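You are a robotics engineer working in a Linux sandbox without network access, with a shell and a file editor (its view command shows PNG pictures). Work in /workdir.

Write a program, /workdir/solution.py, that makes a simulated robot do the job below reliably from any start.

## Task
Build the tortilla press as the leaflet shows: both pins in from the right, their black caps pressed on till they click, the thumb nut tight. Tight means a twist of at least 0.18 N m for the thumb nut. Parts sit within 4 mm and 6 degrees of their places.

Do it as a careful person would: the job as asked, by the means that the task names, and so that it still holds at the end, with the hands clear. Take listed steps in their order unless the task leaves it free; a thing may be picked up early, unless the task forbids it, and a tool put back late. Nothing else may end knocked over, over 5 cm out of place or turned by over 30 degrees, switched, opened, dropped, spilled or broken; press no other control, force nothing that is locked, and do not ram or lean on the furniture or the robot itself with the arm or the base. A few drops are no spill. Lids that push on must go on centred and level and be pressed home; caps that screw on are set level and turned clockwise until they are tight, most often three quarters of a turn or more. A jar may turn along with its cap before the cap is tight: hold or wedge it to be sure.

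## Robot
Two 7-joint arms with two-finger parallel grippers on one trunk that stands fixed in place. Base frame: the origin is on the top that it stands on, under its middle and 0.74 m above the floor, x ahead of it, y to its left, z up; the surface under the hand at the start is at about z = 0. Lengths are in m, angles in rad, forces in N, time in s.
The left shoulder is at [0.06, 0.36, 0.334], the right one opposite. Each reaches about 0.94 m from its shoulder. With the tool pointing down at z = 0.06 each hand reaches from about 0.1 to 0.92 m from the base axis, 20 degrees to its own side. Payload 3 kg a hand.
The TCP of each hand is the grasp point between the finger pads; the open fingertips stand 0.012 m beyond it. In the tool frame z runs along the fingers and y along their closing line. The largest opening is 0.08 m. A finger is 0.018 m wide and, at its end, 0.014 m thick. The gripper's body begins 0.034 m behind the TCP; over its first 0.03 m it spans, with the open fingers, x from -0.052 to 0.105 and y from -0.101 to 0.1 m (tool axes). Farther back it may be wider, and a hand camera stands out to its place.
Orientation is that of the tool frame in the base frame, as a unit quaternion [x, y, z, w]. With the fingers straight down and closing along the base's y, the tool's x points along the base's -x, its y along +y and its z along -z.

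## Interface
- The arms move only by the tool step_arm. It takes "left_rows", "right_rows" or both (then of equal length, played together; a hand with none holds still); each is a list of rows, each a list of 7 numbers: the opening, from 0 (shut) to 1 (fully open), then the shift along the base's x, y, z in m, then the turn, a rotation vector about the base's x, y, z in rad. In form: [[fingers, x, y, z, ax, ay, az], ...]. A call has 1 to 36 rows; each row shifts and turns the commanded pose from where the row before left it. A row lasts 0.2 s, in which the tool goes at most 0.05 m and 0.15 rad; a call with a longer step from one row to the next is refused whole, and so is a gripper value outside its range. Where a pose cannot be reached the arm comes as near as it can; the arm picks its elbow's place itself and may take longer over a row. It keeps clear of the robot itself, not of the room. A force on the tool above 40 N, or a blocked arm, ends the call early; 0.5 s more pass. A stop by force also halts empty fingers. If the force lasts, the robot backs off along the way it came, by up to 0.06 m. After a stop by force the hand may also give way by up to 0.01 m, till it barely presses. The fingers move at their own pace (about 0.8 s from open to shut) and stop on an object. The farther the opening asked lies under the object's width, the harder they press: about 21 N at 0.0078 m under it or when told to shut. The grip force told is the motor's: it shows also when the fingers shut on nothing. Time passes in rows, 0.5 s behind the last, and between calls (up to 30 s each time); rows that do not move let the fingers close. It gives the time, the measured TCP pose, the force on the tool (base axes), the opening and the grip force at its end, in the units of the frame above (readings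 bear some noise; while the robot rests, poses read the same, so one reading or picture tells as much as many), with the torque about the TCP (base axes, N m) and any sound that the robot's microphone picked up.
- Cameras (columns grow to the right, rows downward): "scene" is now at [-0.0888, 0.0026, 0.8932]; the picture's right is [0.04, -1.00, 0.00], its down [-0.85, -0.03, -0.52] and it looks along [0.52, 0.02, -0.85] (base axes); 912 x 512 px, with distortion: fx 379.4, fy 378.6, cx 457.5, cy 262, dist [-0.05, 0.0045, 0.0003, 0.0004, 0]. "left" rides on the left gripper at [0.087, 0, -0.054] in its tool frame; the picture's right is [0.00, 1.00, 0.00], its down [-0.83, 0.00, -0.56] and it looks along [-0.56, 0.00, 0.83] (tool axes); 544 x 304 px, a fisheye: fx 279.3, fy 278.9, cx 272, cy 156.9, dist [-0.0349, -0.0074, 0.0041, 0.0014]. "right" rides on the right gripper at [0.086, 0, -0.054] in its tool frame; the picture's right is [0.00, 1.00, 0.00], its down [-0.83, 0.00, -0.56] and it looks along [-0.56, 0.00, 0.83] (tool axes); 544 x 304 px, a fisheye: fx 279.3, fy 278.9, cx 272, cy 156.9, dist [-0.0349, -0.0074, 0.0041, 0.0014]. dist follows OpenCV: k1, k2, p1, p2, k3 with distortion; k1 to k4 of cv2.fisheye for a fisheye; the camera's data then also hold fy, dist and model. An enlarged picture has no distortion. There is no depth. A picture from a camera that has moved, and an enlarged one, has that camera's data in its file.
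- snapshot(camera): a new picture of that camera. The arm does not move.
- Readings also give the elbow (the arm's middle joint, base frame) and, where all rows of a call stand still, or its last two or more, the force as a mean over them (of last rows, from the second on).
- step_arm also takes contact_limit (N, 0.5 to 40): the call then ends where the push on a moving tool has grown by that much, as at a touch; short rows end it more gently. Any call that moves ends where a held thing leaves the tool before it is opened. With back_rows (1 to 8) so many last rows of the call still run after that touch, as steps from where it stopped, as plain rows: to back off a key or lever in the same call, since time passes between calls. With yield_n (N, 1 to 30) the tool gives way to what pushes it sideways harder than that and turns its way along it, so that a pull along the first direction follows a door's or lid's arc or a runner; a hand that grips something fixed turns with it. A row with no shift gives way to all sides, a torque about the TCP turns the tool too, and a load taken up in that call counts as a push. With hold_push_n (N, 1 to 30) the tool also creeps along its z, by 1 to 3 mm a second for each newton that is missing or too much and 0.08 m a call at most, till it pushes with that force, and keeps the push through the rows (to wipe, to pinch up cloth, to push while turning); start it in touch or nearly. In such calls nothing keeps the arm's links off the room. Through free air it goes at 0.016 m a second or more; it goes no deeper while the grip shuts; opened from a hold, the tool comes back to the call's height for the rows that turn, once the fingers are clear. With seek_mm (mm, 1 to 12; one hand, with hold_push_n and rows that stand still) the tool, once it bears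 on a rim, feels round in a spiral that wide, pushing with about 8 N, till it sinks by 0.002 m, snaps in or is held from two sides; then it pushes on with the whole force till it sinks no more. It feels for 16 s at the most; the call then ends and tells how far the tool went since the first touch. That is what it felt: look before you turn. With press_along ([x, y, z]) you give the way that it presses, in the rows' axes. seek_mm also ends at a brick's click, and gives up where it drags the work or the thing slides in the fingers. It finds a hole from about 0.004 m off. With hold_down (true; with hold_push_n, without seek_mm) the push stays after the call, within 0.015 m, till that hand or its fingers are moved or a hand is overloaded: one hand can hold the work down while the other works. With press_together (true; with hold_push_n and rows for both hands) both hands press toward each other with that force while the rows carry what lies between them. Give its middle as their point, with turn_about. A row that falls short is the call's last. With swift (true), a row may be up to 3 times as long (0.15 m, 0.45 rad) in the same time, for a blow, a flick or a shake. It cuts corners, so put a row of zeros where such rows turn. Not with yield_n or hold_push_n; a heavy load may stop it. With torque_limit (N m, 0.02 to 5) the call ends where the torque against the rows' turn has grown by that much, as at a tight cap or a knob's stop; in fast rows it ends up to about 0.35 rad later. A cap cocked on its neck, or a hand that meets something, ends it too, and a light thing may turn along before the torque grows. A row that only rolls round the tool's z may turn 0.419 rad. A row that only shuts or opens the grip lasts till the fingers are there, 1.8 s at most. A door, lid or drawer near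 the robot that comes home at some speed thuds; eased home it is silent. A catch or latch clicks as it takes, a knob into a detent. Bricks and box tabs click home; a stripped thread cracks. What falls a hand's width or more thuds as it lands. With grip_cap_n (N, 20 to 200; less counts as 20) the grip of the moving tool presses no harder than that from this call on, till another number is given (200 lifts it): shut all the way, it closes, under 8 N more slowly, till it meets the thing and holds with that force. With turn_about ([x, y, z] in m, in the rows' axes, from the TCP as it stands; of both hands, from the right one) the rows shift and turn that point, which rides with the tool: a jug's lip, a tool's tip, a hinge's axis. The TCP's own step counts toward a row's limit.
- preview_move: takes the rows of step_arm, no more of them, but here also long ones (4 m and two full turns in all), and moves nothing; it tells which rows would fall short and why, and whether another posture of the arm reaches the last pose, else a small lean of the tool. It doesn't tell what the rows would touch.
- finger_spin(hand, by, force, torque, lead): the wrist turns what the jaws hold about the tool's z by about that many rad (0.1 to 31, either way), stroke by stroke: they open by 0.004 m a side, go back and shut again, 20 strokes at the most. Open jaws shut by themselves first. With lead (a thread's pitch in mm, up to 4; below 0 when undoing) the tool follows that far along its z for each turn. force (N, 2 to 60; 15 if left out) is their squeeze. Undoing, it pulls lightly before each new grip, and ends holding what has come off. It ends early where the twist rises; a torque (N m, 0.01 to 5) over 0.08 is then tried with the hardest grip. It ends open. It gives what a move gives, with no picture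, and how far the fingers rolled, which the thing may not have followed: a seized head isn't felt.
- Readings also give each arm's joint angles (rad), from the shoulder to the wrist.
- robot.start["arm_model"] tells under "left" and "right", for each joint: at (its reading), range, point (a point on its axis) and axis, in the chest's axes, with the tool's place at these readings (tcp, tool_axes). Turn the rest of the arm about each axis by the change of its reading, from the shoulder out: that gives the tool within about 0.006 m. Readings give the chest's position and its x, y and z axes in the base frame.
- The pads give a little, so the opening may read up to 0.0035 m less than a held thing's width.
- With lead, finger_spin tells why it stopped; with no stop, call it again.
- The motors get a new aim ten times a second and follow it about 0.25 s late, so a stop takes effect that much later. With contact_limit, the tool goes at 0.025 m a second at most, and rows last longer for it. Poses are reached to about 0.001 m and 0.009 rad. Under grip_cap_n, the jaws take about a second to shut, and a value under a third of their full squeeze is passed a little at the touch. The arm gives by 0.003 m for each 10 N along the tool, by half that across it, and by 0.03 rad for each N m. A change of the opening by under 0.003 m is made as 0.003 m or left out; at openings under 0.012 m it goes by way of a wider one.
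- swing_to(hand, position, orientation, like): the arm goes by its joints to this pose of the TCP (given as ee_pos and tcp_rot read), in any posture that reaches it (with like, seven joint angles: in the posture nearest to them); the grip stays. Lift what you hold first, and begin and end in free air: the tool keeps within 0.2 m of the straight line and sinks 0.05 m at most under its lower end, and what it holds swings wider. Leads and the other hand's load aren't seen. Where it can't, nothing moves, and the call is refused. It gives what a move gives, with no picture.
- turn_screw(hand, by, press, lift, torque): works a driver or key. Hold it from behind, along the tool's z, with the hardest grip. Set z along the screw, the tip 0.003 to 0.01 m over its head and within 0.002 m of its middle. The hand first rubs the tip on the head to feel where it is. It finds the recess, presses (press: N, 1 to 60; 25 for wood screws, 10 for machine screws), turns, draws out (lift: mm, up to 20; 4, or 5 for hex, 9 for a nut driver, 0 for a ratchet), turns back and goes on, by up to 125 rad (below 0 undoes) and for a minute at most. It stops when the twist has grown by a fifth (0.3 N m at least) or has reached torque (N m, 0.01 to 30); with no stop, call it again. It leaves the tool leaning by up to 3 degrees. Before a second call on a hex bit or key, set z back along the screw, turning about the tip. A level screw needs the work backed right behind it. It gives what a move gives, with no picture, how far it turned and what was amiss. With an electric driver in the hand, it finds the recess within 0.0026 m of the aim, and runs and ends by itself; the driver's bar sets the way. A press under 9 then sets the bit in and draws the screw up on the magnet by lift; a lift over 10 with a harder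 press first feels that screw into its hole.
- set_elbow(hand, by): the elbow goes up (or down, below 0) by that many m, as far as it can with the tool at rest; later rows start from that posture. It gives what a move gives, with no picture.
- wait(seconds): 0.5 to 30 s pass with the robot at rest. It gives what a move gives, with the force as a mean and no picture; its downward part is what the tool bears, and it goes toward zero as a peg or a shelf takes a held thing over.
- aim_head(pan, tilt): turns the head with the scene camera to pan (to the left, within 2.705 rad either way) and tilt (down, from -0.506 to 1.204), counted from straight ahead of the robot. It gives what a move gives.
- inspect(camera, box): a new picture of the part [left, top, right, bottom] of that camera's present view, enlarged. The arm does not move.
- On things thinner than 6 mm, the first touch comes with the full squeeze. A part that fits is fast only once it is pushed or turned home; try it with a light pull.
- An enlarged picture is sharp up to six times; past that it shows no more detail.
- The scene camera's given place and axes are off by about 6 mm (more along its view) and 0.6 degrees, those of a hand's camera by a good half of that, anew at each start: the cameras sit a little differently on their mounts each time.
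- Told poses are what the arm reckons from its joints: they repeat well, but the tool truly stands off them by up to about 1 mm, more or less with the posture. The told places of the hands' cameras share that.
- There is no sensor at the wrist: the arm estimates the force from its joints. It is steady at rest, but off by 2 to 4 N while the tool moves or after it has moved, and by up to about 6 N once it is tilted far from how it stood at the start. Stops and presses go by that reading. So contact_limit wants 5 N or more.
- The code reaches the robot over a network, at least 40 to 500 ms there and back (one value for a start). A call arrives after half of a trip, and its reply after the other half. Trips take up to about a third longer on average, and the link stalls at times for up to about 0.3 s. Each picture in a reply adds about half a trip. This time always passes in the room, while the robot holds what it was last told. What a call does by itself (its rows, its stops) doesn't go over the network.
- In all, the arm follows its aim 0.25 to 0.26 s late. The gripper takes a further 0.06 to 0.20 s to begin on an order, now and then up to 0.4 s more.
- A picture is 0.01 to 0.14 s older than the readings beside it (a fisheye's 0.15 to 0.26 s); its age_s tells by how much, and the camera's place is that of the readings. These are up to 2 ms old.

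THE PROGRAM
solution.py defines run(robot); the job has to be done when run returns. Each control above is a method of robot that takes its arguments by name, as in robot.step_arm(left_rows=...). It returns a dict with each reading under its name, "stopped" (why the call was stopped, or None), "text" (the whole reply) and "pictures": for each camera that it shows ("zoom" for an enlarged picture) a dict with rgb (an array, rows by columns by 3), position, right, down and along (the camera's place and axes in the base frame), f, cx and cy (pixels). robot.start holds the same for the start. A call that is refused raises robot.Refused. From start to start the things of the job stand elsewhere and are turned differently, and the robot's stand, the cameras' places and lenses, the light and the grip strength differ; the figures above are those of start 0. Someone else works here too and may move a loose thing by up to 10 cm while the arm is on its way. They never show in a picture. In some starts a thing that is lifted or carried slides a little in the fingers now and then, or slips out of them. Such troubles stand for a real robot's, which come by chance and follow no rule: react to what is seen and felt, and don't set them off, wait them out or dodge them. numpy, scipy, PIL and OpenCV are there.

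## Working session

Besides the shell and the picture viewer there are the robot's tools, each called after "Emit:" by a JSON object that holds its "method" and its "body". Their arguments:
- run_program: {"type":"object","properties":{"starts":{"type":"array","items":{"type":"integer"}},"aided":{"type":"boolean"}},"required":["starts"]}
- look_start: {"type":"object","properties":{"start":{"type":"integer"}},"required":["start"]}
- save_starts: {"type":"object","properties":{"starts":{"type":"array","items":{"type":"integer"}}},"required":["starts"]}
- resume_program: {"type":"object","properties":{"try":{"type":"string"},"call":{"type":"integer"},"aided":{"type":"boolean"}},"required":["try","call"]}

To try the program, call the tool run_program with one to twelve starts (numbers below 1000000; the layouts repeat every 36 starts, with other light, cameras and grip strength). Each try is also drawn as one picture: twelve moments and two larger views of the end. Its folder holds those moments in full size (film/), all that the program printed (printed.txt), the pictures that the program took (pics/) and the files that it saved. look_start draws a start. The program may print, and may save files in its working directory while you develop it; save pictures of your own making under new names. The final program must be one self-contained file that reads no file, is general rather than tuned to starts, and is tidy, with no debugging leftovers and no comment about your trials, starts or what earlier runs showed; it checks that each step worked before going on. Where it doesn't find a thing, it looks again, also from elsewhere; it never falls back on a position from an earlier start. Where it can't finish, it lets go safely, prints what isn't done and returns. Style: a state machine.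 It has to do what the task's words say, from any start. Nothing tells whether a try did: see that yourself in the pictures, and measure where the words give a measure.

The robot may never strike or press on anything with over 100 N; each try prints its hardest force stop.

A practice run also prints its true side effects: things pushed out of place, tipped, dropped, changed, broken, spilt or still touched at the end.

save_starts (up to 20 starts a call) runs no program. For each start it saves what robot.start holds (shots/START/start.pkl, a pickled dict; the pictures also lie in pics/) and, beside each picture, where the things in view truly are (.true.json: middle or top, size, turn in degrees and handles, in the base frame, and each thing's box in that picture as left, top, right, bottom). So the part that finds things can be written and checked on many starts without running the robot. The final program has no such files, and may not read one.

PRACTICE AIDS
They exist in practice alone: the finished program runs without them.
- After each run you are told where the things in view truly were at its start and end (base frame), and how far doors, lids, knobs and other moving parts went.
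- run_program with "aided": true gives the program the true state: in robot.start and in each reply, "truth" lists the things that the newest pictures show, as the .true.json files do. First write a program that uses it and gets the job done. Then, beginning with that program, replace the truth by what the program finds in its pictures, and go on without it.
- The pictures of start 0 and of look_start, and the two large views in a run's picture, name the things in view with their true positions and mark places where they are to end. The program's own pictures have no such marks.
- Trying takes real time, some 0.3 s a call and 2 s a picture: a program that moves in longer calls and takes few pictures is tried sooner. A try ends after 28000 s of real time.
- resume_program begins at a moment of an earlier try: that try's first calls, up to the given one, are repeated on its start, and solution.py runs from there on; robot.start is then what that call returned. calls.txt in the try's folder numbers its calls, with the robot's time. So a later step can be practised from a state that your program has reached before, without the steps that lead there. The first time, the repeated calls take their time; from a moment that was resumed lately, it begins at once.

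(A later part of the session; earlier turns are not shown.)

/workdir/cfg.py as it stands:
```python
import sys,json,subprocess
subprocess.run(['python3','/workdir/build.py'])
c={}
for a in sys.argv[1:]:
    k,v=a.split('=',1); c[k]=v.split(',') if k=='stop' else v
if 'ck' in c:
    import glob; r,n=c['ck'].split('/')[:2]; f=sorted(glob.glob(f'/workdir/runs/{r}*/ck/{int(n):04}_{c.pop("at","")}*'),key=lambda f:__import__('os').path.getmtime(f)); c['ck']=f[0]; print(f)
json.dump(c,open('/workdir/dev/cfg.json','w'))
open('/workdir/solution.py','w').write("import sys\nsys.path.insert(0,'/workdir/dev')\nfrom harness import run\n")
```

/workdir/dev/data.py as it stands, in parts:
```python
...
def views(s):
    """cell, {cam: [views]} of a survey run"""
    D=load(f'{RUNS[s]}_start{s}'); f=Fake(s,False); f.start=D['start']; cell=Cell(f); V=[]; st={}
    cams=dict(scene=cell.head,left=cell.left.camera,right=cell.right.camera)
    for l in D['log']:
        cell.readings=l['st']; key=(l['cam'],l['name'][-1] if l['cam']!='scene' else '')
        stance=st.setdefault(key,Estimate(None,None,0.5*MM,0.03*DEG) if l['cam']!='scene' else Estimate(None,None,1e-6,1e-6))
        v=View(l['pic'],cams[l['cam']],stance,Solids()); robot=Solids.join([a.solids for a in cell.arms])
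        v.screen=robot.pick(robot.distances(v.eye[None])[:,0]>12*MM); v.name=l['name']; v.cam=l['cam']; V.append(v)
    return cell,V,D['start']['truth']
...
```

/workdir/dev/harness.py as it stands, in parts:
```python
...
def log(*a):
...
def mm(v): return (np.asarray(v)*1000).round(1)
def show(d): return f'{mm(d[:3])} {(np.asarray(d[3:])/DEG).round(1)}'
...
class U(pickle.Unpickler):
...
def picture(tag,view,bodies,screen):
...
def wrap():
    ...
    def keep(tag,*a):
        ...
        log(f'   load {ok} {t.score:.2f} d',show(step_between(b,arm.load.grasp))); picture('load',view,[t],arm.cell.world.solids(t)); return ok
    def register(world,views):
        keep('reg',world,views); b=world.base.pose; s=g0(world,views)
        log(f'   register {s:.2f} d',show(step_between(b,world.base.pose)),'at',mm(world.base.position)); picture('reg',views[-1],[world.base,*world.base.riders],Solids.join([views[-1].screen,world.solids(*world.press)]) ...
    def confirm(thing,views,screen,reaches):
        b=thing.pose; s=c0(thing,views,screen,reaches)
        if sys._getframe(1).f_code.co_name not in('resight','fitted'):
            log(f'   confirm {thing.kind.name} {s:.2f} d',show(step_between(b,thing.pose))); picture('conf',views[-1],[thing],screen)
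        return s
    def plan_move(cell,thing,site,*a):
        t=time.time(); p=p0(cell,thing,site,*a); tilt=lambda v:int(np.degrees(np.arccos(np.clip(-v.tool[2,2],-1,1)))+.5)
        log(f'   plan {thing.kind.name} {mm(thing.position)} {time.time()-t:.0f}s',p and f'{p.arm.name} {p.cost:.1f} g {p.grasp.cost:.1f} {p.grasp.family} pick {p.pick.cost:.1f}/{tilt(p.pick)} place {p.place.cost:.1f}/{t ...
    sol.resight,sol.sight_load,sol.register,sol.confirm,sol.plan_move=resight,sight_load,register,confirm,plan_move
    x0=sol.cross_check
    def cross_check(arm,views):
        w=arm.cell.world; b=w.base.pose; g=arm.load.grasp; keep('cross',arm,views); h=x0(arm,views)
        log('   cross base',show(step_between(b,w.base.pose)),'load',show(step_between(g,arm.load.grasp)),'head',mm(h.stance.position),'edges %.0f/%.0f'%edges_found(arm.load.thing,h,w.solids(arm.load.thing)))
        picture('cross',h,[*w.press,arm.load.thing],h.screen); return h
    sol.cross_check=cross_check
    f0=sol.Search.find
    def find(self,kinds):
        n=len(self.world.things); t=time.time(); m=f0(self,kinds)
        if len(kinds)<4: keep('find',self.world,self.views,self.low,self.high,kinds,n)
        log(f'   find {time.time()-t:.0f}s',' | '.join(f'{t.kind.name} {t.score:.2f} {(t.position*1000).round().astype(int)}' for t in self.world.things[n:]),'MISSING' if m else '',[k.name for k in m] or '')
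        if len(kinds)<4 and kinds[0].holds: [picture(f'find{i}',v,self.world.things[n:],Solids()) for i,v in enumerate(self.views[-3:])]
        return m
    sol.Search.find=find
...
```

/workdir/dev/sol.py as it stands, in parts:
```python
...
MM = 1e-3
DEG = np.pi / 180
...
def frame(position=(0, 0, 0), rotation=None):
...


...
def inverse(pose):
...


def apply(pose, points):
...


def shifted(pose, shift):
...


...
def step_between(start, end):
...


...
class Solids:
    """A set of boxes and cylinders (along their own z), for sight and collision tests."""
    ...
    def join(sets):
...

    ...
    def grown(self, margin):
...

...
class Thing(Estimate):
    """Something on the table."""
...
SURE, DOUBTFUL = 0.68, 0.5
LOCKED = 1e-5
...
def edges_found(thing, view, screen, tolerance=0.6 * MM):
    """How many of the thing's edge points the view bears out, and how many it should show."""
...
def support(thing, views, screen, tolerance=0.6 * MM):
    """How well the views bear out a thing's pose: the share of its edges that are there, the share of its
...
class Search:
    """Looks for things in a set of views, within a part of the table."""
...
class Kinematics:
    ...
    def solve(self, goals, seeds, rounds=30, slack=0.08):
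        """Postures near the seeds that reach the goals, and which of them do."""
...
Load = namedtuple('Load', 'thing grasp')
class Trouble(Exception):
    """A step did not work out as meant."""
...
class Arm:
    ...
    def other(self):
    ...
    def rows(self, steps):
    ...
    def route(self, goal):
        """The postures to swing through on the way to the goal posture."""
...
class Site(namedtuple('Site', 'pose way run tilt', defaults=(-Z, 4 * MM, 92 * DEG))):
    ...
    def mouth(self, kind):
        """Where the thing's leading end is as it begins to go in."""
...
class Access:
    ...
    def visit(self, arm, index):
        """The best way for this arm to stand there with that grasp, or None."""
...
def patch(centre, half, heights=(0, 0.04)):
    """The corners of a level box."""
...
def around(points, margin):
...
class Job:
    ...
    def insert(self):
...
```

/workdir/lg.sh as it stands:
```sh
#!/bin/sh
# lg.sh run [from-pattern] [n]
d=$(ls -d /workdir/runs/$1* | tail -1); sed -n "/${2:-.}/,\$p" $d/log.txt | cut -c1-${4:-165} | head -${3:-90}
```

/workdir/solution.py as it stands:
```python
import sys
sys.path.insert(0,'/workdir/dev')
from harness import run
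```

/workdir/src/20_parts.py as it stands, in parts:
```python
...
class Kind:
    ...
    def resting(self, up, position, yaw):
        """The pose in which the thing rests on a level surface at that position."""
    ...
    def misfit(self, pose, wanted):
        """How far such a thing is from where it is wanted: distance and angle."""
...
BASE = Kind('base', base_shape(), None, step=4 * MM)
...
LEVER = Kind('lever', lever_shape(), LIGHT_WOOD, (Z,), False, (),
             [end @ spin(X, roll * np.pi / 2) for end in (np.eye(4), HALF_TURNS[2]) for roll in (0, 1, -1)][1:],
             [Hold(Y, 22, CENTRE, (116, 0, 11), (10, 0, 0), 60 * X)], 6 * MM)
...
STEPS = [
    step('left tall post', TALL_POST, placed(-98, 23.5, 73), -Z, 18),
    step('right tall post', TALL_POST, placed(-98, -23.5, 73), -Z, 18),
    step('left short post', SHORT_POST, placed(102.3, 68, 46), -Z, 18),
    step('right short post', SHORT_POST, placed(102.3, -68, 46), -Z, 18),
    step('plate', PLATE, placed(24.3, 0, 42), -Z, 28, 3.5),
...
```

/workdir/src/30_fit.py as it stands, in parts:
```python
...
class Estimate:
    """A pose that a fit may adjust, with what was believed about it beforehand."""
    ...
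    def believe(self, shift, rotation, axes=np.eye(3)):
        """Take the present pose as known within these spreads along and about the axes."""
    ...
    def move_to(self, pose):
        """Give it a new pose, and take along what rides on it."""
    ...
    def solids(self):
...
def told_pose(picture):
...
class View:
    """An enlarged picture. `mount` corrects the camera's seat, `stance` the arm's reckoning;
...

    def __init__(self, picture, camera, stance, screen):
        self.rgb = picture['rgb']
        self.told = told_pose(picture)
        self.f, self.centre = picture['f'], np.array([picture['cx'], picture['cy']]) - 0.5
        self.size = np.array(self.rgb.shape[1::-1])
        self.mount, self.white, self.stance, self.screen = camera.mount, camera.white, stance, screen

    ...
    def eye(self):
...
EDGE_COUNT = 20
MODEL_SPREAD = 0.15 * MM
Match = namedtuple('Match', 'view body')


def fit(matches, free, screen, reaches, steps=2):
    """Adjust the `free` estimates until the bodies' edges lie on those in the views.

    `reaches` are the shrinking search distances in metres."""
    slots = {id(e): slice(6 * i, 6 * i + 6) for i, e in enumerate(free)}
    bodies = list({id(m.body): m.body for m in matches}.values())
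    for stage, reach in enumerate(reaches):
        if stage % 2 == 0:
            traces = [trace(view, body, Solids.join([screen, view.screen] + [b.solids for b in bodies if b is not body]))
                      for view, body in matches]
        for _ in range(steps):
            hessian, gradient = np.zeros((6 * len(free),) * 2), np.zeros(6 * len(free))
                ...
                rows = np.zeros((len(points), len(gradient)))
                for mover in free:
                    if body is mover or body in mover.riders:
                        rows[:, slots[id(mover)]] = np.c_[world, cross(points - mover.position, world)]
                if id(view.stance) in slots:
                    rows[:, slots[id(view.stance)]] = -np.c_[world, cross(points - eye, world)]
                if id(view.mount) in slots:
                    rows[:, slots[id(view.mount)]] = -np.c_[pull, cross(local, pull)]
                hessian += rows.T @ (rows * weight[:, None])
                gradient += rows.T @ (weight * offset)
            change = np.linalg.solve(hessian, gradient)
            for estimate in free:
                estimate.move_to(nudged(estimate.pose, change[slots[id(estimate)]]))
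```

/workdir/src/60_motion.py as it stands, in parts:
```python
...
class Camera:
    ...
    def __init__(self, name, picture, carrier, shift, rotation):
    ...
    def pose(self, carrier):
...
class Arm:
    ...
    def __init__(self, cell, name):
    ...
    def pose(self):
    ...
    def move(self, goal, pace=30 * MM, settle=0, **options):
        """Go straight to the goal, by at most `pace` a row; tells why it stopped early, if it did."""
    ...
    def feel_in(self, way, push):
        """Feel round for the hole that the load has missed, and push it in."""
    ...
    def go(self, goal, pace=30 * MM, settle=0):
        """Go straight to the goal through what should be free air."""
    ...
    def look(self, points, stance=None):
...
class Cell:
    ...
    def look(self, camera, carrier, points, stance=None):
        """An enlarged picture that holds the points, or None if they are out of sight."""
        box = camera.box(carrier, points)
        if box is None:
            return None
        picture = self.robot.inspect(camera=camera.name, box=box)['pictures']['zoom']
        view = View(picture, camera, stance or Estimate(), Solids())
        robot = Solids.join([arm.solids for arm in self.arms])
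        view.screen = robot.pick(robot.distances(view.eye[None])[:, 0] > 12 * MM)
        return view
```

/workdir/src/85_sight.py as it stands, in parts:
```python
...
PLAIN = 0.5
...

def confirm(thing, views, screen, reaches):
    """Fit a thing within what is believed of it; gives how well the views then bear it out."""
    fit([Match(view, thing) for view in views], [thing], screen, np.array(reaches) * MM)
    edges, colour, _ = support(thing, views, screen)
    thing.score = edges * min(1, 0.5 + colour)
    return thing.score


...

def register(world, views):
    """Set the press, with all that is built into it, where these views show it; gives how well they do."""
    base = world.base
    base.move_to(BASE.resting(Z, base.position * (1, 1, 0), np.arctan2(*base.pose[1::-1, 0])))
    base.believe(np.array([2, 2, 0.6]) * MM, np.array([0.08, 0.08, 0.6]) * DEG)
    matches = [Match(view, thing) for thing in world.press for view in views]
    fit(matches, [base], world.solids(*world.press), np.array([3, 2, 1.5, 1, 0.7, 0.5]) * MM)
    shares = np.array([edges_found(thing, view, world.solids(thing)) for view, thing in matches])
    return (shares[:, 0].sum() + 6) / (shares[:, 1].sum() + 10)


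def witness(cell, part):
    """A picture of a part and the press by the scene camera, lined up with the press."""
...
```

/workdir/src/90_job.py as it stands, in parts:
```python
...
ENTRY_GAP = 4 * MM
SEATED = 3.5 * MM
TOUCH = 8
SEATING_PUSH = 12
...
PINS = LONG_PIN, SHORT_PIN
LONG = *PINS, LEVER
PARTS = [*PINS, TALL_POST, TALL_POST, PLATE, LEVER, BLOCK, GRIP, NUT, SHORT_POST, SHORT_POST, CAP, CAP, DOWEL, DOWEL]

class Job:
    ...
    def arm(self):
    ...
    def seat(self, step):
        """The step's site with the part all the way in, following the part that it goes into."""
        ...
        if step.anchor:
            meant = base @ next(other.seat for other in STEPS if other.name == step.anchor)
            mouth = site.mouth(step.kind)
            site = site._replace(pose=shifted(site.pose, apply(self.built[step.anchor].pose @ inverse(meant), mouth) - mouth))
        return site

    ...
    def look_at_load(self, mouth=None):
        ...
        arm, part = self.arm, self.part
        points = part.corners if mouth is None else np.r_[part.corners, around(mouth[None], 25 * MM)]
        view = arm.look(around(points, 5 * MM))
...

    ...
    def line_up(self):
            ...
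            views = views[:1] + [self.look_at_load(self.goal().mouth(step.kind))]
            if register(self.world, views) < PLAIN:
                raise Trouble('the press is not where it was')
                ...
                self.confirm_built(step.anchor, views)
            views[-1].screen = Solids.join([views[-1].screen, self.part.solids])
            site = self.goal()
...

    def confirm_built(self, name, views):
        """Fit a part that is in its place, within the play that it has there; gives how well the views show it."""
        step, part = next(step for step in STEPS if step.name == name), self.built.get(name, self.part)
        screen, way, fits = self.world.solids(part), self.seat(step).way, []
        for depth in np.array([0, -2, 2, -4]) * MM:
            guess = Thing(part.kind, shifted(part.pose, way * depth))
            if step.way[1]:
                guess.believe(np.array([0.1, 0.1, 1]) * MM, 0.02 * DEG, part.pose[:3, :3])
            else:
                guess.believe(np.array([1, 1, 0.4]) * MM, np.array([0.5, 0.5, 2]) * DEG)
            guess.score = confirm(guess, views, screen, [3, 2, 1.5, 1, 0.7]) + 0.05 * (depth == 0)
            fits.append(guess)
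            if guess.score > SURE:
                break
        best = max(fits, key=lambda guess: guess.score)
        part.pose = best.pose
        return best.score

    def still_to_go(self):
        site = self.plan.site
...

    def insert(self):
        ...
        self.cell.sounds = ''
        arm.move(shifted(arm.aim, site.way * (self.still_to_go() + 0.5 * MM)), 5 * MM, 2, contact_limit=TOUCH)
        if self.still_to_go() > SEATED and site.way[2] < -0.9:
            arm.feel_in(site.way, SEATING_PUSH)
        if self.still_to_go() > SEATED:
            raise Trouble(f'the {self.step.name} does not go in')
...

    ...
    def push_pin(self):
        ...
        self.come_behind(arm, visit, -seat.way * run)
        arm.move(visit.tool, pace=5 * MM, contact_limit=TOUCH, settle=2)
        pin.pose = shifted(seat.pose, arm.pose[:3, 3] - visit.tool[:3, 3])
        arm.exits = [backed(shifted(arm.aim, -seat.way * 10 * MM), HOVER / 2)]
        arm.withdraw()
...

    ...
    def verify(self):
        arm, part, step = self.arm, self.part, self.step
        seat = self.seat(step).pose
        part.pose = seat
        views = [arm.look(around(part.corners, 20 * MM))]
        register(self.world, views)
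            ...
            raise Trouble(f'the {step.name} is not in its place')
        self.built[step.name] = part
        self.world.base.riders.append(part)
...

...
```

```bash
cd /workdir; python3 - <<'E'
p='src/30_fit.py'; s=open(p).read()
s=s.replace('''    def __init__(self, picture, camera, stance, screen):
        self.rgb = picture['rgb']
        self.told = told_pose(picture)
''','''    def __init__(self, picture, camera, carrier, stance):
        self.rgb = picture['rgb']
        self.told = frame((carrier @ camera.seat)[:3, 3], told_pose(picture)[:3, :3])
''').replace("self.mount, self.white, self.stance, self.screen = camera.mount, camera.white, stance, screen","self.mount, self.white, self.stance, self.screen = camera.mount, camera.white, stance, Solids()")
open(p,'w').write(s)
p='src/60_motion.py'; s=open(p).read()
s=s.replace('''        view = View(picture, camera, stance or Estimate(), Solids())
        robot = Solids.join([arm.solids for arm in self.arms])
''','''        view = View(picture, camera, carrier, stance or Estimate())
        robot = Solids.join([arm.solids for arm in self.arms]).grown(8 * MM * (camera is self.head))
''')
open(p,'w').write(s)
p='dev/data.py'; s=open(p).read()
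s=s.replace("v=View(l['pic'],cams[l['cam']],stance,Solids())","v=View(l['pic'],cams[l['cam']],np.eye(4) if l['cam']=='scene' else getattr(cell,l['cam']).pose,stance)")
open(p,'w').write(s)
p='src/90_job.py'; s=open(p).read()
s=s.replace("around(mouth[None], 25 * MM)","around(mouth[None], 45 * MM)")
s=s.replace('''        arm.move(shifted(arm.aim, site.way * (self.still_to_go() + 0.5 * MM)), 5 * MM, 2, contact_limit=TOUCH)
        if self.still_to_go() > SEATED and site.way[2] < -0.9:
            arm.feel_in(site.way, SEATING_PUSH)
''','''        home = shifted(arm.aim, site.way * (self.still_to_go() + 0.5 * MM))
        arm.move(home, 5 * MM, 2, contact_limit=TOUCH)
        if self.still_to_go() > SEATED and site.way[2] < -0.9:
            arm.feel_in(site.way, SEATING_PUSH)
        elif self.still_to_go() > SEATED:
            arm.go(shifted(arm.aim, -site.way * ENTRY_GAP))
            arm.move(home, 5 * MM, 2, contact_limit=TOUCH)
''')
s=s.replace('''        arm.move(visit.tool, pace=5 * MM, contact_limit=TOUCH, settle=2)
        pin.pose = shifted(seat.pose, arm.pose[:3, 3] - visit.tool[:3, 3])
''','''        arm.move(shifted(visit.tool, seat.way * 2 * MM), pace=5 * MM, contact_limit=TOUCH, settle=2)
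''')
s=s.replace("views = [arm.look(around(part.corners, 20 * MM))]","views = [arm.look(around(part.corners, 35 * MM))]")
open(p,'w').write(s)
E
python3 cfg.py keep=1 ck=020/403 at=push_pin maxt=4
```

```text
['/workdir/runs/020_start2/ck/0403_push_pin.pkl']
```

Emit:
{"method": "resume_program", "body": {"try": "020_start2", "call": 403}}

```text
start 2: the program ran to its end; ended at 877 s after 120 calls; force stops 0; side effects: none; picture: runs/021_start2/film.png
truly, at the start (base frame, m): short post middle [0.64, -0.148, 0.029], turned -14.0 degrees; tall post middle [0.585, -0.211, 0.058], turned 92.0 degrees; short post middle [0.645, -0.318, 0.029], turned 10.0 degrees; tall post middle [0.583, -0.151, 0.058], turned 92.0 degrees; press plate middle [0.432, -0.268, 0.027], turned -174.0 degrees; dowel middle [0.333, 0.186, 0.024], turned 67.0 degrees; dowel middle [0.297, 0.357, 0.018], turned -55.0 degrees; pressure block middle [0.435, 0.254, 0.013], turned 90.0 degrees; press lever middle [0.5, 0.29, 0.038], turned -180.0 degrees; red grip middle [0.344, 0.266, 0.021], turned -25.0 degrees; long pin middle [0.62, 0.288, 0.022], turned 78.0 degrees; short pin middle [0.565, 0.256, 0.022], turned 87.0 degrees; thumb nut middle [0.314, 0.432, 0.009], turned -75.0 degrees; pin cap middle [0.645, -0.279, 0.015], turned 92.0 degrees; pin cap middle [0.608, -0.09, 0.009], turned 10.0 degrees; pin board middle [0.49, 0.284, 0.012], turned 90.0 degrees
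truly, at the end (base frame, m): short post middle [0.582, -0.044, 0.037], turned -90.0 degrees; tall post middle [0.382, 0.047, 0.064], turned 90.0 degrees; short post middle [0.582, 0.091, 0.037], turned 90.0 degrees; tall post middle [0.382, 0.0, 0.064], turned 90.0 degrees; press plate middle [0.505, 0.024, 0.053], turned 90.0 degrees; dowel middle [0.488, -0.014, 0.076], turned 22.0 degrees; dowel middle [0.489, 0.062, 0.076], turned -93.0 degrees; pressure block middle [0.489, 0.024, 0.081], turned 90.0 degrees; press lever middle [0.486, 0.022, 0.12], turned 90.0 degrees; red grip middle [0.344, 0.266, 0.021], turned -25.0 degrees; long pin middle [0.582, 0.022, 0.042], turned 94.0 degrees; short pin middle [0.382, 0.023, 0.099], turned 88.0 degrees; thumb nut middle [0.314, 0.432, 0.009], turned -75.0 degrees; pin cap middle [0.582, -0.068, 0.042], turned -180.0 degrees; pin cap middle [0.383, -0.022, 0.099], turned -180.0 degrees; post board middle [0.506, -0.244, 0.013], turned 92.0 degrees
Trouble: no way to take the cap of the short pin
Trouble: the cap of the short pin is not where it was
Trouble: the cap of the short pin is not in its place
Trouble: no way to take the cap of the short pin
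```

```bash
cd /workdir; sed -i 's/| cut -c1/| grep -v "^  #.*swing_to\\|^  #.* wait\\|stopped in row" | cut -c1/' lg.sh; ./lg.sh 021 . 200 150; ls runs/021_start2/ov | tr '\n' ' '
```

```text
== #403 push_pin [short pin] real 33 cpu 1
  #404 t653 l 1r [0. 0. 0.]  -> [389.   73.3 162.5] F[ 0.8 -1.3  0.2] w0.0 
  #407 t659 l 8r [  0.   0. -40.]  -> [384.3 130.3 106.4] F[-0.8 -1.4  1.8] w0.0 
  #408 t662 l 12r [ -0.1 -46.    0.1] {'contact_limit': 8} -> [384.6  84.4 106.1] F[-0.1  1.1  0.8] w0.0 
  #409 t664 l 5r [ 0.1 25.  25.9]  -> [384.1 109.5 131.9] F[-0.5 -1.8 -0.8] w0.0 
== #409 verify [short pin] real 43 cpu 1
   register 0.59 d [-0.7  5.1  0.6] [0.1 0.2 0.3] at [481.3  30.7   2.8]
   confirm short pin 0.71 d [-0.1 -1.2  0.1] [0. 0. 0.]
== #410 choose [cap of the short pin] real 45 cpu 1
   plan cap [607.9 -90.8   9.8] 6s None
PRINT Trouble: no way to take the cap of the short pin
== #410 recover [cap of the short pin] real 51 cpu 8
== #410 search [cap of the short pin] real 51 cpu 8
   find 1s cap 0.87 [608 -90  11]  
== #421 choose [cap of the short pin] real 67 cpu 9
   plan cap [608.  -90.5  10.7] 17s left 4.4 g 0.6 (0, 1, 100, 0) pick 0.7/9 place 0.2/10 [490.  185.   14.6]
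== #421 approach [cap of the short pin] real 85 cpu 27
  #422 t710 l 1r [0. 0. 0.]  -> [420.  359.9 420. ] F[ 0.2 -1.9  0.8] w34.0 
   resight cap True 0.95 d [ 0.1 -0.7 -1.6] [ 0.6  0.1 -0.5] at [608.1 -91.2   9.1] [-0.17  0.99 -0.  ]
  #426 t717 l 8r [ -0.7   3.7 -31.3]  -> [609.  -97.8  48.5] F[-0.5 -1.2  3.2] w34.0 
   resight cap True 0.95 d [-0.   0.1 -0. ] [-0. -0.  0.] at [608.1 -91.1   9.1] [-0.17  0.99 -0.  ]
== #427 grasp [cap of the short pin] real 101 cpu 28
  #428 t720 l 5r [ -0.9   5.2 -29.6] {'contact_limit': 8} -> [608.1 -92.6  18.2] F[-0.2 -0.9  1.9] w34.0 
  #429 t722 l 1r [0. 0. 0.]  -> [608.1 -92.6  18.3] F[-0.2 -0.9  2.1] w17.0 
  #430 t723 l 5r [ 0.  0. 44.]  -> [608.7 -92.6  62.7] F[-1.  -2.2  0.5] w17.0 
== #430 carry [cap of the short pin] real 105 cpu 28
   load True 0.87 d [ 0.1  0.5 -0.1] [-0.   0.1  0.3]
== #434 lay_down [cap of the short pin] real 113 cpu 29
   load True 0.93 d [ 0.1 -0.2 -0.1] [ 0.  -0.1 -0.1]
  #436 t732 l 8r [  0.2  -0.1 -40.2]  -> [490.3 183.5  27.3] F[-0.1 -1.3  1.4] w17.0 
  #437 t733 l 3r [ 0.   0.  -4.5] {'contact_limit': 8} -> [490.6 183.5  24.2] F[-0.4 -1.8  2.7] w17.0 STOP
  #438 t734 l 1r [0. 0. 0.]  -> [490.5 183.5  24.1] F[-0.6 -1.4  2.1] w34.0 
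  #439 t736 l 6r [  2.8 -10.4  59. ]  -> [492.8 172.5  83.5] F[-0.3 -1.3 -0.6] w34.0 
== #439 choose [cap of the short pin] real 120 cpu 29
   plan cap [490.5 185.1  15.3] 2s right 2.4 g 0.5 (0, 1, 80, 0) pick 1.1/10 place 0.8/10 
== #439 approach [cap of the short pin] real 122 cpu 31
  #442 t743 r 1r [0. 0. 0.]  -> [ 420.4 -360.1  419.7] F[ 0.5 -0.4 -0.7] w34.0 
   resight cap False 0.93 d [0. 0. 0.] [0. 0. 0.] at [490.5 185.1  15.3] [-0.  1.  0.]
PRINT Trouble: the cap of the short pin is not where it was
== #445 recover [cap of the short pin] real 130 cpu 31
== #445 search [cap of the short pin] real 130 cpu 31
   find 1s cap 0.86 [481 186  17]  
== #456 choose [cap of the short pin] real 144 cpu 33
   plan cap [481.3 186.2  17.4] 2s right 2.2 g 0.4 (0, 1, 80, 0) pick 1.0/11 place 0.8/10 
== #456 approach [cap of the short pin] real 146 cpu 35
  #457 t773 r 1r [0. 0. 0.]  -> [ 420.3 -360.1  419.6] F[1.3 1.5 0. ] w34.0 
   resight cap True 0.97 d [-0.9 -0.8 -2.3] [ 0.9  0.  -0.1] at [480.5 185.3  15.2] [-0.01  1.    0.  ]
  #461 t783 r 8r [ -0.8  -7.1 -31.6]  -> [480.4 191.9  50.9] F[ 2.1  0.4 -0.9] w34.0 
   resight cap True 0.94 d [0.1 0.2 0.5] [-0.  -0.  -0.1] at [480.6 185.5  15.6] [-0.01  1.    0.  ]
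== #462 grasp [cap of the short pin] real 155 cpu 36
  #463 t786 r 4r [  0.2  -5.  -29.1] {'contact_limit': 8} -> [480.8 187.   22.1] F[ 1.6  0.3 -0.2] w34.0 
  #464 t788 r 1r [0. 0. 0.]  -> [480.8 187.   22.1] F[1.6 0.3 0. ] w17.3 
  #465 t789 r 5r [ 0.  0. 44.]  -> [480.3 186.9  66.3] F[ 1.6  0.5 -1.2] w17.3 
== #465 carry [cap of the short pin] real 159 cpu 36
   load True 0.89 d [ 0.2 -0.3 -0.1] [-0.  -0.1 -0.2]
== #469 brace [cap of the short pin] real 169 cpu 36
  #470 t798 l 1r [0. 0. 0.]  -> [419.9 360.3 420.2] F[ 0.6 -1.5 -0.7] w0.0 
  #473 t804 l 8r [  0.   0. -40.]  -> [383.4  93.7 107.6] F[-0.7 -0.7  0. ] w0.0 
  #474 t805 l 3r [ 0. -4.  0.]  -> [383.4  89.9 107.5] F[-0.3 -0.4 -0.4] w0.0 
== #474 line_up [cap of the short pin] real 180 cpu 37
   load True 0.78 d [-0.  -0.2 -0.4] [-0.   0.1 -0. ]
   register 0.54 d [-0.4 -2.5 -1.4] [ 0.1 -0.1 -0.3] at [480.8  28.2   1.4]
   confirm short pin 0.73 d [ 0.2 -1.6 -0. ] [ 0. -0.  0.]
  #476 t808 r 8r [ -1.   -3.7 -42.1]  -> [382.9 -38.9 105.6] F[1.2 0.1 1.1] w17.3 
   load True 0.85 d [ 0.1  0.2 -0.1] [ 0.  -0.2  0.1]
   register 0.71 d [ 0.  -3.8  0.4] [ 0.1 -0.1  0.2] at [480.8  24.4   1.8]
   confirm short pin 0.82 d [ 0.  0. -0.] [ 0. -0.  0.]
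  #478 t810 r 7r [ 0.2 -4.1  0. ]  -> [382.8 -43.2 105.7] F[1.4 0.3 0.2] w17.3 
   load True 0.86 d [ 0.1  0.  -0.1] [ 0.  -0.1  0. ]
   register 0.71 d [-0.  -0.3 -0.1] [-0.1  0.  -0.1] at [480.8  24.1   1.7]
   confirm short pin 0.67 d [ 0.  -0.5 -0. ] [ 0. -0.  0.]
  #480 t813 r 7r [-0.  -0.4 -0.1]  -> [383.1 -43.9 105.9] F[1.8 0.5 0.2] w17.3 
== #480 insert [cap of the short pin] real 192 cpu 38
  #481 t815 r 6r [ 0.  17.7  0. ] {'contact_limit': 8} -> [383.5 -26.4 105.6] F[ 1.6 -0.5  0.3] w17.3 
== #481 press_cap [cap of the short pin] real 195 cpu 38
  #482 t816 l 3r [-0. -2. -0.]  -> [383.9  87.9 107.6] F[-0.6 -0.2 -0.3] w0.0 
  #482 t816 r 3r [0. 2. 0.]  -> [383.4 -24.5 105.5] F[ 1.8 -0.4  0.5] w17.3 
  #483 t817 l 3r [-0. -2. -0.]  -> [383.2  86.  107.5] F[-0.2  0.5  0.3] w0.0 
  #483 t817 r 3r [0. 2. 0.]  -> [383.9 -22.4 105.4] F[ 1.2 -0.7 -0.2] w17.3 
  #484 t819 l 3r [-0. -2. -0.]  -> [383.9  86.1 107.3] F[-0.7  5.   0.2] w0.0 
  #484 t819 r 3r [0. 2. 0.]  -> [383.7 -22.1 105.4] F[ 1.4 -6.   0.4] w17.3 
  #485 t820 l 3r [-0. -2. -0.]  -> [384.   85.7 107.2] F[-1.   9.8  1. ] w0.0 
  #485 t820 r 3r [0. 2. 0.]  -> [383.7 -21.3 106.1] F[  1.1 -10.1   0.3] w17.3 
      heard: snap
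  #486 t821 l 3r [0. 9. 0.]  -> [383.1  90.6 107.6] F[-0.6 -2.7  0.9] w0.0 
  #486 t821 r 3r [-0. -9. -0.]  -> [383.2 -26.6 106.7] F[0.7 0.2 0.5] w17.3 
  #487 t823 l 5r [-0.  7. 40.]  -> [383.4  97.6 147.3] F[ 0.7 -1.5 -0.9] w0.0 
  #488 t824 r 1r [0. 0. 0.]  -> [383.1 -26.8 105.4] F[ 0.4 -0.1 -0.4] w34.3 
  #489 t826 r 6r [  6.2 -10.3  58.8]  -> [389.4 -37.8 164.5] F[ 1.4 -0.5 -0.7] w34.3 
== #489 verify [cap of the short pin] real 214 cpu 38
   register 0.80 d [-0.   0.2 -1.2] [ 0.   0.1 -0.4] at [480.7  24.3   0.4]
   confirm cap 0.47 d [ 0.2 -0.5 -0. ] [-0.  0. -0.]
   confirm cap 0.47 d [0.2 1.  0. ] [-0.  0.  0.]
   confirm cap 0.85 d [0.2 1.6 0. ] [ 0. -0.  0.]
PRINT Trouble: the cap of the short pin is not in its place
== #490 recover [cap of the short pin] real 215 cpu 38
== #490 search [cap of the short pin] real 215 cpu 38
   find 0s  MISSING ['cap']
   find 1s  MISSING ['cap']
   find 2s cap 0.58 [ 581 -210   29]  
== #519 choose [cap of the short pin] real 247 cpu 42
   plan cap [ 581.2 -210.    28.8] 9s left 5.2 g 0.7 (0, 1, 90, 0) pick 2.0/5 place 0.2/0 [500.  180.   14.6]
== #519 approach [cap of the short pin] real 257 cpu 52
  #520 t872 l 1r [0. 0. 0.]  -> [420.1 359.8 420. ] F[ 0.1 -0.8  0.7] w34.0 
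   resight cap True 0.54 d [ 4.1  3.1 -3.3] [16.5  0.4  7. ] at [ 585.3 -206.9   25.5] [-0.11  0.98  0.19]
== #523 choose [cap of the short pin] real 266 cpu 52
   plan cap [ 585.3 -206.9   25.5] 1s None
PRINT Trouble: no way to take the cap of the short pin
== #523 end real 267 cpu 54
0410_conf.jpg 0410_reg.jpg 0421_find0.jpg 0421_find1.jpg 0421_find2.jpg 0425_see.jpg 0427_see.jpg 0431_load.jpg 0435_load.jpg 0445_see.jpg 0456_find0.jpg 0456_find1.jpg 0456_find2.jpg 0460_see.jpg 0462_see.jpg 0466_load.jpg 0475_conf.jpg 0475_load.jpg 0475_reg.jpg 0477_conf.jpg 0477_load.jpg 0477_reg.jpg 0479_conf.jpg 0479_load.jpg 0479_reg.jpg 0490_conf.jpg 0490_reg.jpg 0501_find0.jpg 0501_find1.jpg 0501_find2.jpg 0510_find0.jpg 0510_find1.jpg 0510_find2.jpg 0519_find0.jpg 0519_find1.jpg 0519_find2.jpg 0523_see.jpg 
```

```bash
cd /workdir; python3 - <<'E'
p='src/30_fit.py'; s=open(p).read()
s=s.replace('''                hessian += rows.T @ (rows * weight[:, None])
                gradient += rows.T @ (weight * offset)
''','''                play = PLAY * any(body in mover.riders for mover in free)
                shared = scale * np.c_[play * edges.normals, BEVEL * edges.outer]
                weighted = rows.T * weight
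                weighted -= weighted @ shared @ np.linalg.solve(np.eye(3) + shared.T * weight @ shared, shared.T * weight)
                hessian += weighted @ rows
                gradient += weighted @ offset
''').replace("MODEL_SPREAD = 0.15 * MM\n","MODEL_SPREAD = 0.15 * MM\nBEVEL = 0.2 * MM\nPLAY = 0.5 * MM\n")
s=s.replace('''    `reaches` are the shrinking search distances in metres."""''','''    `reaches` are the shrinking search distances in metres. Some errors are shared by all edges of
    a body: its outline may be a little larger or smaller, and a rider has some play."""''')
open(p,'w').write(s)
p='src/85_sight.py'; s=open(p).read()
s=s[:s.index('def register')]+'''def witness(cell):
    """A picture of the whole press by the scene camera."""
    corners = apply(cell.world.base.pose, patch((0, 0), (0.15, 0.13), (0, 0.14)))
    return cell.look(cell.head, np.eye(4), corners, Estimate(shift=0.6 * MM, rotation=LOCKED))


def register(world, views, head, arm=None):
    """Set the press, with all that is built into it, where a hand's views and the scene camera's show it;
    gives how well they do. The load of the arm, if one is given, is fitted along with it."""
    base = world.base
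    base.move_to(BASE.resting(Z, base.position * (1, 1, 0), np.arctan2(*base.pose[1::-1, 0])))
    base.believe(np.array([2, 2, 0.5]) * MM, np.array([0.05, 0.05, 0.6]) * DEG)
    matches = [Match(view, thing) for thing in world.press for view in (*views, head)]
    loads = [arm.load.thing] if arm else []
    for load in loads:
        load.believe(np.array([0.7, 0.2, 0.3]) * MM, np.array([0.2, 0.3, 0.3]) * DEG, arm.pose[:3, :3])
    fit(matches + [Match(view, load) for load in loads for view in (views[-1], head)], [base, head.stance, *loads],
        world.solids(*world.press, *loads), np.array([4, 3, 2, 1.5, 1, 0.7]) * MM)
    for load in loads:
        arm.load = Load(load, inverse(arm.pose) @ load.pose)
    shares = np.array([edges_found(thing, view, world.solids(thing), 0.8 * MM) for view, thing in matches])
    return (shares[:, 0].sum() + 6) / (shares[:, 1].sum() + 10)
'''
open(p,'w').write(s)
p='src/90_job.py'; s=open(p).read()
a=s.index("            if register(self.world, views) < PLAIN:"); b=s.index("            views[-1].screen = Solids.join")
s=s[:a]+'''            head = witness(self.cell)
            if register(self.world, views, head, arm if step.kind is LEVER else None) < PLAIN:
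                raise Trouble('the press is not where it was')
            if step.anchor:
                self.confirm_built(step.anchor, [*views, head])
'''+s[b:]
s=s.replace("LONG = *PINS, LEVER\n","")
a=s.index("    def confirm_built"); b=s.index("    def still_to_go")
s=s[:a]+'''    def confirm_built(self, name, views):
        """Fit a part that should be in its place, within the play that it has there; gives how well the views show it."""
        step, part = STEPS_BY_NAME[name], self.built.get(name, self.part)
        screen, seat, fits = self.world.solids(part), self.seat(step), []
        for depth in np.array([0, -2, 2, -4]) * MM:
            guess = Thing(part.kind, shifted(seat.pose, seat.way * depth))
            if step.way[1]:
                guess.believe(np.array([0.3, 0.3, 0.7]) * MM, 0.05 * DEG, seat.pose[:3, :3])
            else:
                guess.believe(np.array([1, 1, 0.4]) * MM, np.array([0.4, 0.4, 1.5]) * DEG)
            guess.score = confirm(guess, views, screen, [3, 2, 1.5, 1, 0.7]) + 0.05 * (depth == 0)
            fits.append(guess)
            if guess.score > SURE:
                break
        best = max(fits, key=lambda guess: guess.score)
        part.pose = best.pose if best.score > PLAIN else seat.pose
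        return best.score

'''+s[b:]
s=s.replace("meant = base @ next(other.seat for other in STEPS if other.name == step.anchor)","meant = base @ STEPS_BY_NAME[step.anchor].seat")
s=s.replace('''            site = site._replace(pose=shifted(site.pose, apply(self.built[step.anchor].pose @ inverse(meant), mouth) - mouth))
''','''            shift = apply(self.built[step.anchor].pose @ inverse(meant), mouth) - mouth
            site = site._replace(pose=shifted(site.pose, shift - site.way * (shift @ site.way)))
''')
a=s.index("        seat = self.seat(step).pose\n        part.pose = seat"); b=s.index("        self.built[step.name] = part")
s=s[:a]+'''        part.pose = self.seat(step).pose
        view, head = arm.look(around(part.corners, 35 * MM)), witness(self.cell)
        register(self.world, [view], head)
        score = self.confirm_built(step.name, [view, head])
        off, askew = part.kind.misfit(part.pose, self.world.base.pose @ step.seat)
        if score < PLAIN or off > SEATED or askew > 4 * DEG:
            raise Trouble(f'the {step.name} is not in its place')
'''+s[b:]
open(p,'w').write(s)
p='src/20_parts.py'; s=open(p).read()
s+="STEPS_BY_NAME = {step.name: step for step in STEPS}\n"
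open(p,'w').write(s)
p='dev/harness.py'; s=open(p).read()
a=s.index("    x0=sol.cross_check"); b=s.index("    f0=sol.Search.find"); s=s[:a]+s[b:]
a=s.index("    def register(world,views):"); b=s.index("    def confirm(")
s=s[:a]+'''    def register(world,views,head,arm=None):
        keep('reg',world,views,head,arm); b=world.base.pose; s=g0(world,views,head,arm)
        sh=lambda v:'%.0f/%.0f'%tuple(np.sum([edges_found(t,v,world.solids(t),.8*MM) for t in world.press],0))
        log(f'   register {s:.2f} {sh(views[-1])} {sh(head)} d',show(step_between(b,world.base.pose)),'at',mm(world.base.position),'head',mm(head.stance.position))
        for v,t in((views[-1],'reg'),(head,'head')): picture(t,v,world.press,Solids.join([v.screen,world.solids(*world.press)]))
        return s
'''+s[b:]
s=s.replace("picture('conf',views[-1],[thing],screen)","picture('conf',views[-2:][0],[thing],screen)")
s=s.replace("log(f'   confirm {thing.kind.name} {s:.2f} d'","log(f'   confirm {thing.kind.name} {s:.2f}',*['%.2f/%.2f/%.1f'%support(thing,[v],screen) for v in views[-2:]],'d'")
open(p,'w').write(s)
E
python3 cfg.py keep=1 ck=021/489 at=verify maxt=5
```

```text
['/workdir/runs/021_start2/ck/0489_verify.pkl']
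```

Emit:
{"method": "resume_program", "body": {"try": "021_start2", "call": 489}}

```text
start 2: the program ran to its end; ended at 916 s after 51 calls; force stops 0; side effects: press nut is still touched; picture: runs/022_start2/film.png
truly, at the start (base frame, m): short post middle [0.64, -0.148, 0.029], turned -14.0 degrees; tall post middle [0.585, -0.211, 0.058], turned 92.0 degrees; short post middle [0.645, -0.318, 0.029], turned 10.0 degrees; tall post middle [0.583, -0.151, 0.058], turned 92.0 degrees; press plate middle [0.432, -0.268, 0.027], turned -174.0 degrees; dowel middle [0.333, 0.186, 0.024], turned 67.0 degrees; dowel middle [0.297, 0.357, 0.018], turned -55.0 degrees; pressure block middle [0.435, 0.254, 0.013], turned 90.0 degrees; press lever middle [0.5, 0.29, 0.038], turned -180.0 degrees; red grip middle [0.344, 0.266, 0.021], turned -25.0 degrees; long pin middle [0.62, 0.288, 0.022], turned 78.0 degrees; short pin middle [0.565, 0.256, 0.022], turned 87.0 degrees; thumb nut middle [0.314, 0.432, 0.009], turned -75.0 degrees; pin cap middle [0.645, -0.279, 0.015], turned 92.0 degrees; pin cap middle [0.608, -0.09, 0.009], turned 10.0 degrees; pin board middle [0.49, 0.284, 0.012], turned 90.0 degrees
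truly, at the end (base frame, m): short post middle [0.582, -0.044, 0.037], turned -90.0 degrees; tall post middle [0.382, 0.047, 0.064], turned 90.0 degrees; short post middle [0.582, 0.091, 0.037], turned 90.0 degrees; tall post middle [0.382, 0.0, 0.064], turned 90.0 degrees; press plate middle [0.505, 0.024, 0.053], turned 90.0 degrees; dowel middle [0.488, -0.014, 0.076], turned 22.0 degrees; dowel middle [0.489, 0.062, 0.076], turned -93.0 degrees; pressure block middle [0.489, 0.024, 0.081], turned 90.0 degrees; press lever middle [0.486, 0.022, 0.12], turned 89.0 degrees; red grip middle [0.589, 0.02, 0.125], turned -78.0 degrees; long pin middle [0.582, 0.022, 0.042], turned 93.0 degrees; short pin middle [0.383, 0.023, 0.099], turned 73.0 degrees; thumb nut middle [0.314, 0.432, 0.053], turned -74.0 degrees; pin cap middle [0.582, -0.068, 0.042], turned -180.0 degrees; pin cap middle [0.383, -0.022, 0.099], turned -180.0 degrees; pin board middle [0.49, 0.284, 0.012], turned 90.0 degrees
Trouble: swing_to was refused: it found no way there; nothing moved
Trouble: swing_to was refused: it found no way there; nothing moved
Trouble: swing_to was refused: it found no way there; nothing moved
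```

```bash
cd /workdir; ./lg.sh 022 . 75 170
```

```text
== #489 verify [cap of the short pin] real 118 cpu 1
   register 0.59 137/174 174/358 d [-0.2  0.8 -1.5] [0.  0.2 0.3] at [480.6  24.9   0.2] head [0.2 0.  0.2]
   confirm cap 0.86 0.86/0.82/0.4 0.00/0.00/0.0 d [-0.4  0.5  0.2] [0. 0. 0.]
== #491 choose [red grip] real 121 cpu 1
   plan red grip [344.5 266.8  20.9] 3s right 0.8 g 0.1 (0, 1, 350, 0) pick 0.3/10 place 0.4/10 
== #491 approach [red grip] real 124 cpu 4
  #494 t835 r 1r [0. 0. 0.]  -> [389.3 -37.6 164.5] F[ 1.4 -0.5 -0.7] w42.3 
   resight red grip True 0.77 d [-0.4  0.3  0.1] [ 0.  0. -0.] at [344.1 267.1  21. ] [ 0. -0.  1.]
  #499 t842 r 8r [ -4.7   3.2 -29.5]  -> [349.1 263.4  56. ] F[1.6 0.2 0.3] w42.3 
   resight red grip True 0.70 d [-0.1 -0.1  0.1] [ 0.  0. -0.] at [344.  267.1  21.1] [ 0. -0.  1.]
== #500 grasp [red grip] real 134 cpu 5
  #501 t845 r 4r [ -4.4   2.9 -29.4] {'contact_limit': 8} -> [344.6 266.9  26.8] F[ 1.1 -0.2  0.3] w42.3 
  #502 t847 r 1r [0. 0. 0.]  -> [344.6 266.9  26.6] F[1.2 0.1 0.4] w25.3 
  #503 t849 r 5r [ 0.  0. 44.]  -> [344.6 266.9  70.6] F[ 1.3 -0.6 -1.2] w25.3 
== #503 carry [red grip] real 138 cpu 5
   load True 0.60 d [-0.8 -0.4 -1.1] [ 0.2  1.  -0.1]
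== #506 line_up [red grip] real 145 cpu 7
   load True 0.52 d [ 0.  -0.1  0.1] [-0. -0.  0.]
   register 0.58 127/256 653/1090 d [ 0.1 -0.9  0.2] [-0.  -0.  -0.2] at [480.7  24.    0.4] head [0.1 0.2 0.2]
   confirm lever 0.81 0.70/0.68/0.5 0.87/0.81/0.9 d [-0.1 -2.   0.4] [ 0.1  0.2 -0.5]
  #509 t858 r 8r [  0.7  -5.6 -39.7]  -> [588.8  20.1 174.7] F[0.6 0.2 0.3] w25.0 
   load True 0.52 d [-0. -0. -0.] [-0.  0.  0.]
   register 0.64 118/166 670/1054 d [ 0.2  0.7 -0.4] [0.  0.  0.1] at [480.9  24.6  -0. ] head [0.2 0.8 0. ]
   confirm lever 0.78 0.72/0.66/0.4 0.91/0.81/0.7 d [-0.3 -2.2  0.6] [-0.4  0.2 -0.6]
  #512 t862 r 7r [ 0.1  0.8 -0.5]  -> [588.8  20.1 174.6] F[0.6 0.2 0.3] w25.0 
  #513 t865 r 7r [ 0.3  0.5 -0.3]  -> [589.5  21.2 174.6] F[0.5 0.  0. ] w25.0 
   load True 0.53 d [-0. -0. -0.] [-0.  0.  0.]
   register 0.65 123/171 667/1054 d [-0.2 -0.5  0.8] [-0.  -0.1 -0.1] at [480.7  24.1   0.8] head [0.3 0.3 0.3]
   confirm lever 0.79 0.75/0.69/0.4 0.90/0.81/0.7 d [-0.1 -2.1  0.4] [-0.5  0.3 -0.5]
  #516 t869 r 7r [-0.1 -0.2  0.9]  -> [589.5  21.2 174.6] F[0.4 0.  0. ] w25.0 
  #517 t871 r 7r [-0.5 -0.8  0.6]  -> [588.4  20.1 175.6] F[1.  0.3 0.3] w25.0 
== #517 insert [red grip] real 166 cpu 12
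  #518 t874 r 12r [  0.   -0.  -45.9] {'contact_limit': 8} -> [588.6  20.6 130. ] F[ 1.9 -0.3  0.8] w25.0 
  #519 t875 r 1r [0. 0. 0.]  -> [588.6  20.6 129.9] F[ 1.8 -0.3  0.3] w42.0 
  #520 t877 r 7r [  0.3 -11.4  58.9]  -> [589.5   8.7 188.7] F[ 1.3  0.1 -0.1] w42.0 
== #520 verify [red grip] real 171 cpu 12
   register 0.65 67/98 679/1056 d [ 0.1 -0.2 -1.2] [ 0.   0.  -0.2] at [480.9  24.   -0.4] head [ 0.1  0.1 -0.1]
   confirm red grip 0.59 0.88/0.17/0.6 0.00/0.00/0.0 d [-0.6  0.2  0.1] [0.5 0.  0. ]
   confirm red grip 0.53 0.82/0.14/0.6 0.00/0.00/0.0 d [-0.6 -0.5 -0. ] [-0.2  0.   0. ]
   confirm red grip 0.55 0.85/0.15/0.6 0.00/0.00/0.0 d [-0.6  1.7  0.5] [0.2 0.1 0. ]
   confirm red grip 0.49 0.75/0.15/0.7 0.00/0.00/0.0 d [-0.7 -2.  -0.4] [ 0.1 -0.  -0. ]
== #522 choose [thumb nut] real 174 cpu 13
   plan thumb nut [315.5 432.4  11.3] 14s left 5.7 g 1.4 (0, 1, 350, 0) pick 1.9/10 place 0.4/10 [ 495.  -200.    11.9]
== #522 approach [thumb nut] real 189 cpu 27
  #525 t898 l 1r [0. 0. 0.]  -> [419.9 359.7 419.8] F[ 0.3 -2.2 -0.1] w43.5 
   resight thumb nut True 0.88 d [-1.9 -0.1 -1.6] [-0.1  0.4 -0.1] at [313.6 432.3   9.8] [-0.2   0.11  0.97]
  #530 t908 l 8r [  3.2   1.6 -31.1]  -> [307.5 429.7  50.4] F[-2.1 -0.6  1.4] w43.5 
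   resight thumb nut True 0.93 d [ 0.1 -0.1  0.2] [-0.1  0.  -0. ] at [313.7 432.2  10. ] [-0.2   0.12  0.97]
== #531 grasp [thumb nut] real 203 cpu 28
  #532 t911 l 4r [  4.7   1.5 -29.4] {'contact_limit': 8} -> [311.9 431.9  20.7] F[ 0.2 -0.7  0.6] w43.5 
  #533 t912 l 1r [0. 0. 0.]  -> [312.  431.9  20.7] F[ 0.4 -0.8  0.7] w27.0 
  #534 t914 l 5r [ 0.  0. 44.]  -> [312.2 432.   65.2] F[ 0.1 -0.5 -1.6] w27.0 
== #534 carry [thumb nut] real 206 cpu 28
   load True 0.80 d [-0.   0.4  0. ] [ 0.  -0.1 -0. ]
PRINT Trouble: swing_to was refused: it found no way there; nothing moved
== #536 recover [thumb nut] real 208 cpu 28
== #536 carry [thumb nut] real 208 cpu 28
   load True 0.81 d [-0.   0.1  0. ] [-0. -0.  0.]
PRINT Trouble: swing_to was refused: it found no way there; nothing moved
== #538 recover [thumb nut] real 210 cpu 29
== #538 carry [thumb nut] real 210 cpu 29
   load True 0.81 d [-0. -0.  0.] [-0.  0.  0.]
PRINT Trouble: swing_to was refused: it found no way there; nothing moved
== #540 end real 212 cpu 29
```

```bash
cd /workdir; python3 ov.py 022 3 520 504_load 508_head 522_conf 535_load 529_see 490_conf; python3 - <<'E'
import sys,glob; sys.path.insert(0,'dev')
from harness import *
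job,name=load(glob.glob('runs/022*/ck/0534_carry.pkl')[0]); arm=job.arm
print(arm.posture,job.plan.place.loaded,arm.model.low,arm.model.high); print(np.array(arm.route(job.plan.place.loaded)))
print(job.plan.place.tool)
E
grep -A3 -n "#536" runs/022*/log.txt | head -5 | cut -c1-250
```

```text
(1560, 1040) [(544, 544), (912, 514), (544, 544), (544, 544), (544, 544)]
[-0.05  0.14  0.04  2.79  2.4  -0.08 -0.53] [ 0.93  0.77 -0.01  1.69 -0.03  0.51  0.15] [-2.86 -1.73 -2.86  0.1  -2.86 -0.58 -3.65] [2.86 1.73 2.86 3.04 2.86 3.12 2.08]
[[ 0.8   0.21 -0.23  2.02  0.44  0.69  0.23]
 [ 0.93  0.77 -0.01  1.69 -0.03  0.51  0.15]]
[[-0.7   0.71  0.12  0.49]
 [ 0.7   0.71 -0.12 -0.2 ]
 [-0.17  0.   -0.98  0.02]
 [ 0.    0.    0.    1.  ]]
62:  #536 swing_to REFUSED it found no way there; nothing moved
63-PRINT Trouble: swing_to was refused: it found no way there; nothing moved
64:== #536 recover [thumb nut] real 208 cpu 28
65:== #536 carry [thumb nut] real 208 cpu 28
66-   load True 0.81 d [-0.   0.1  0. ] [-0. -0.  0.]
```

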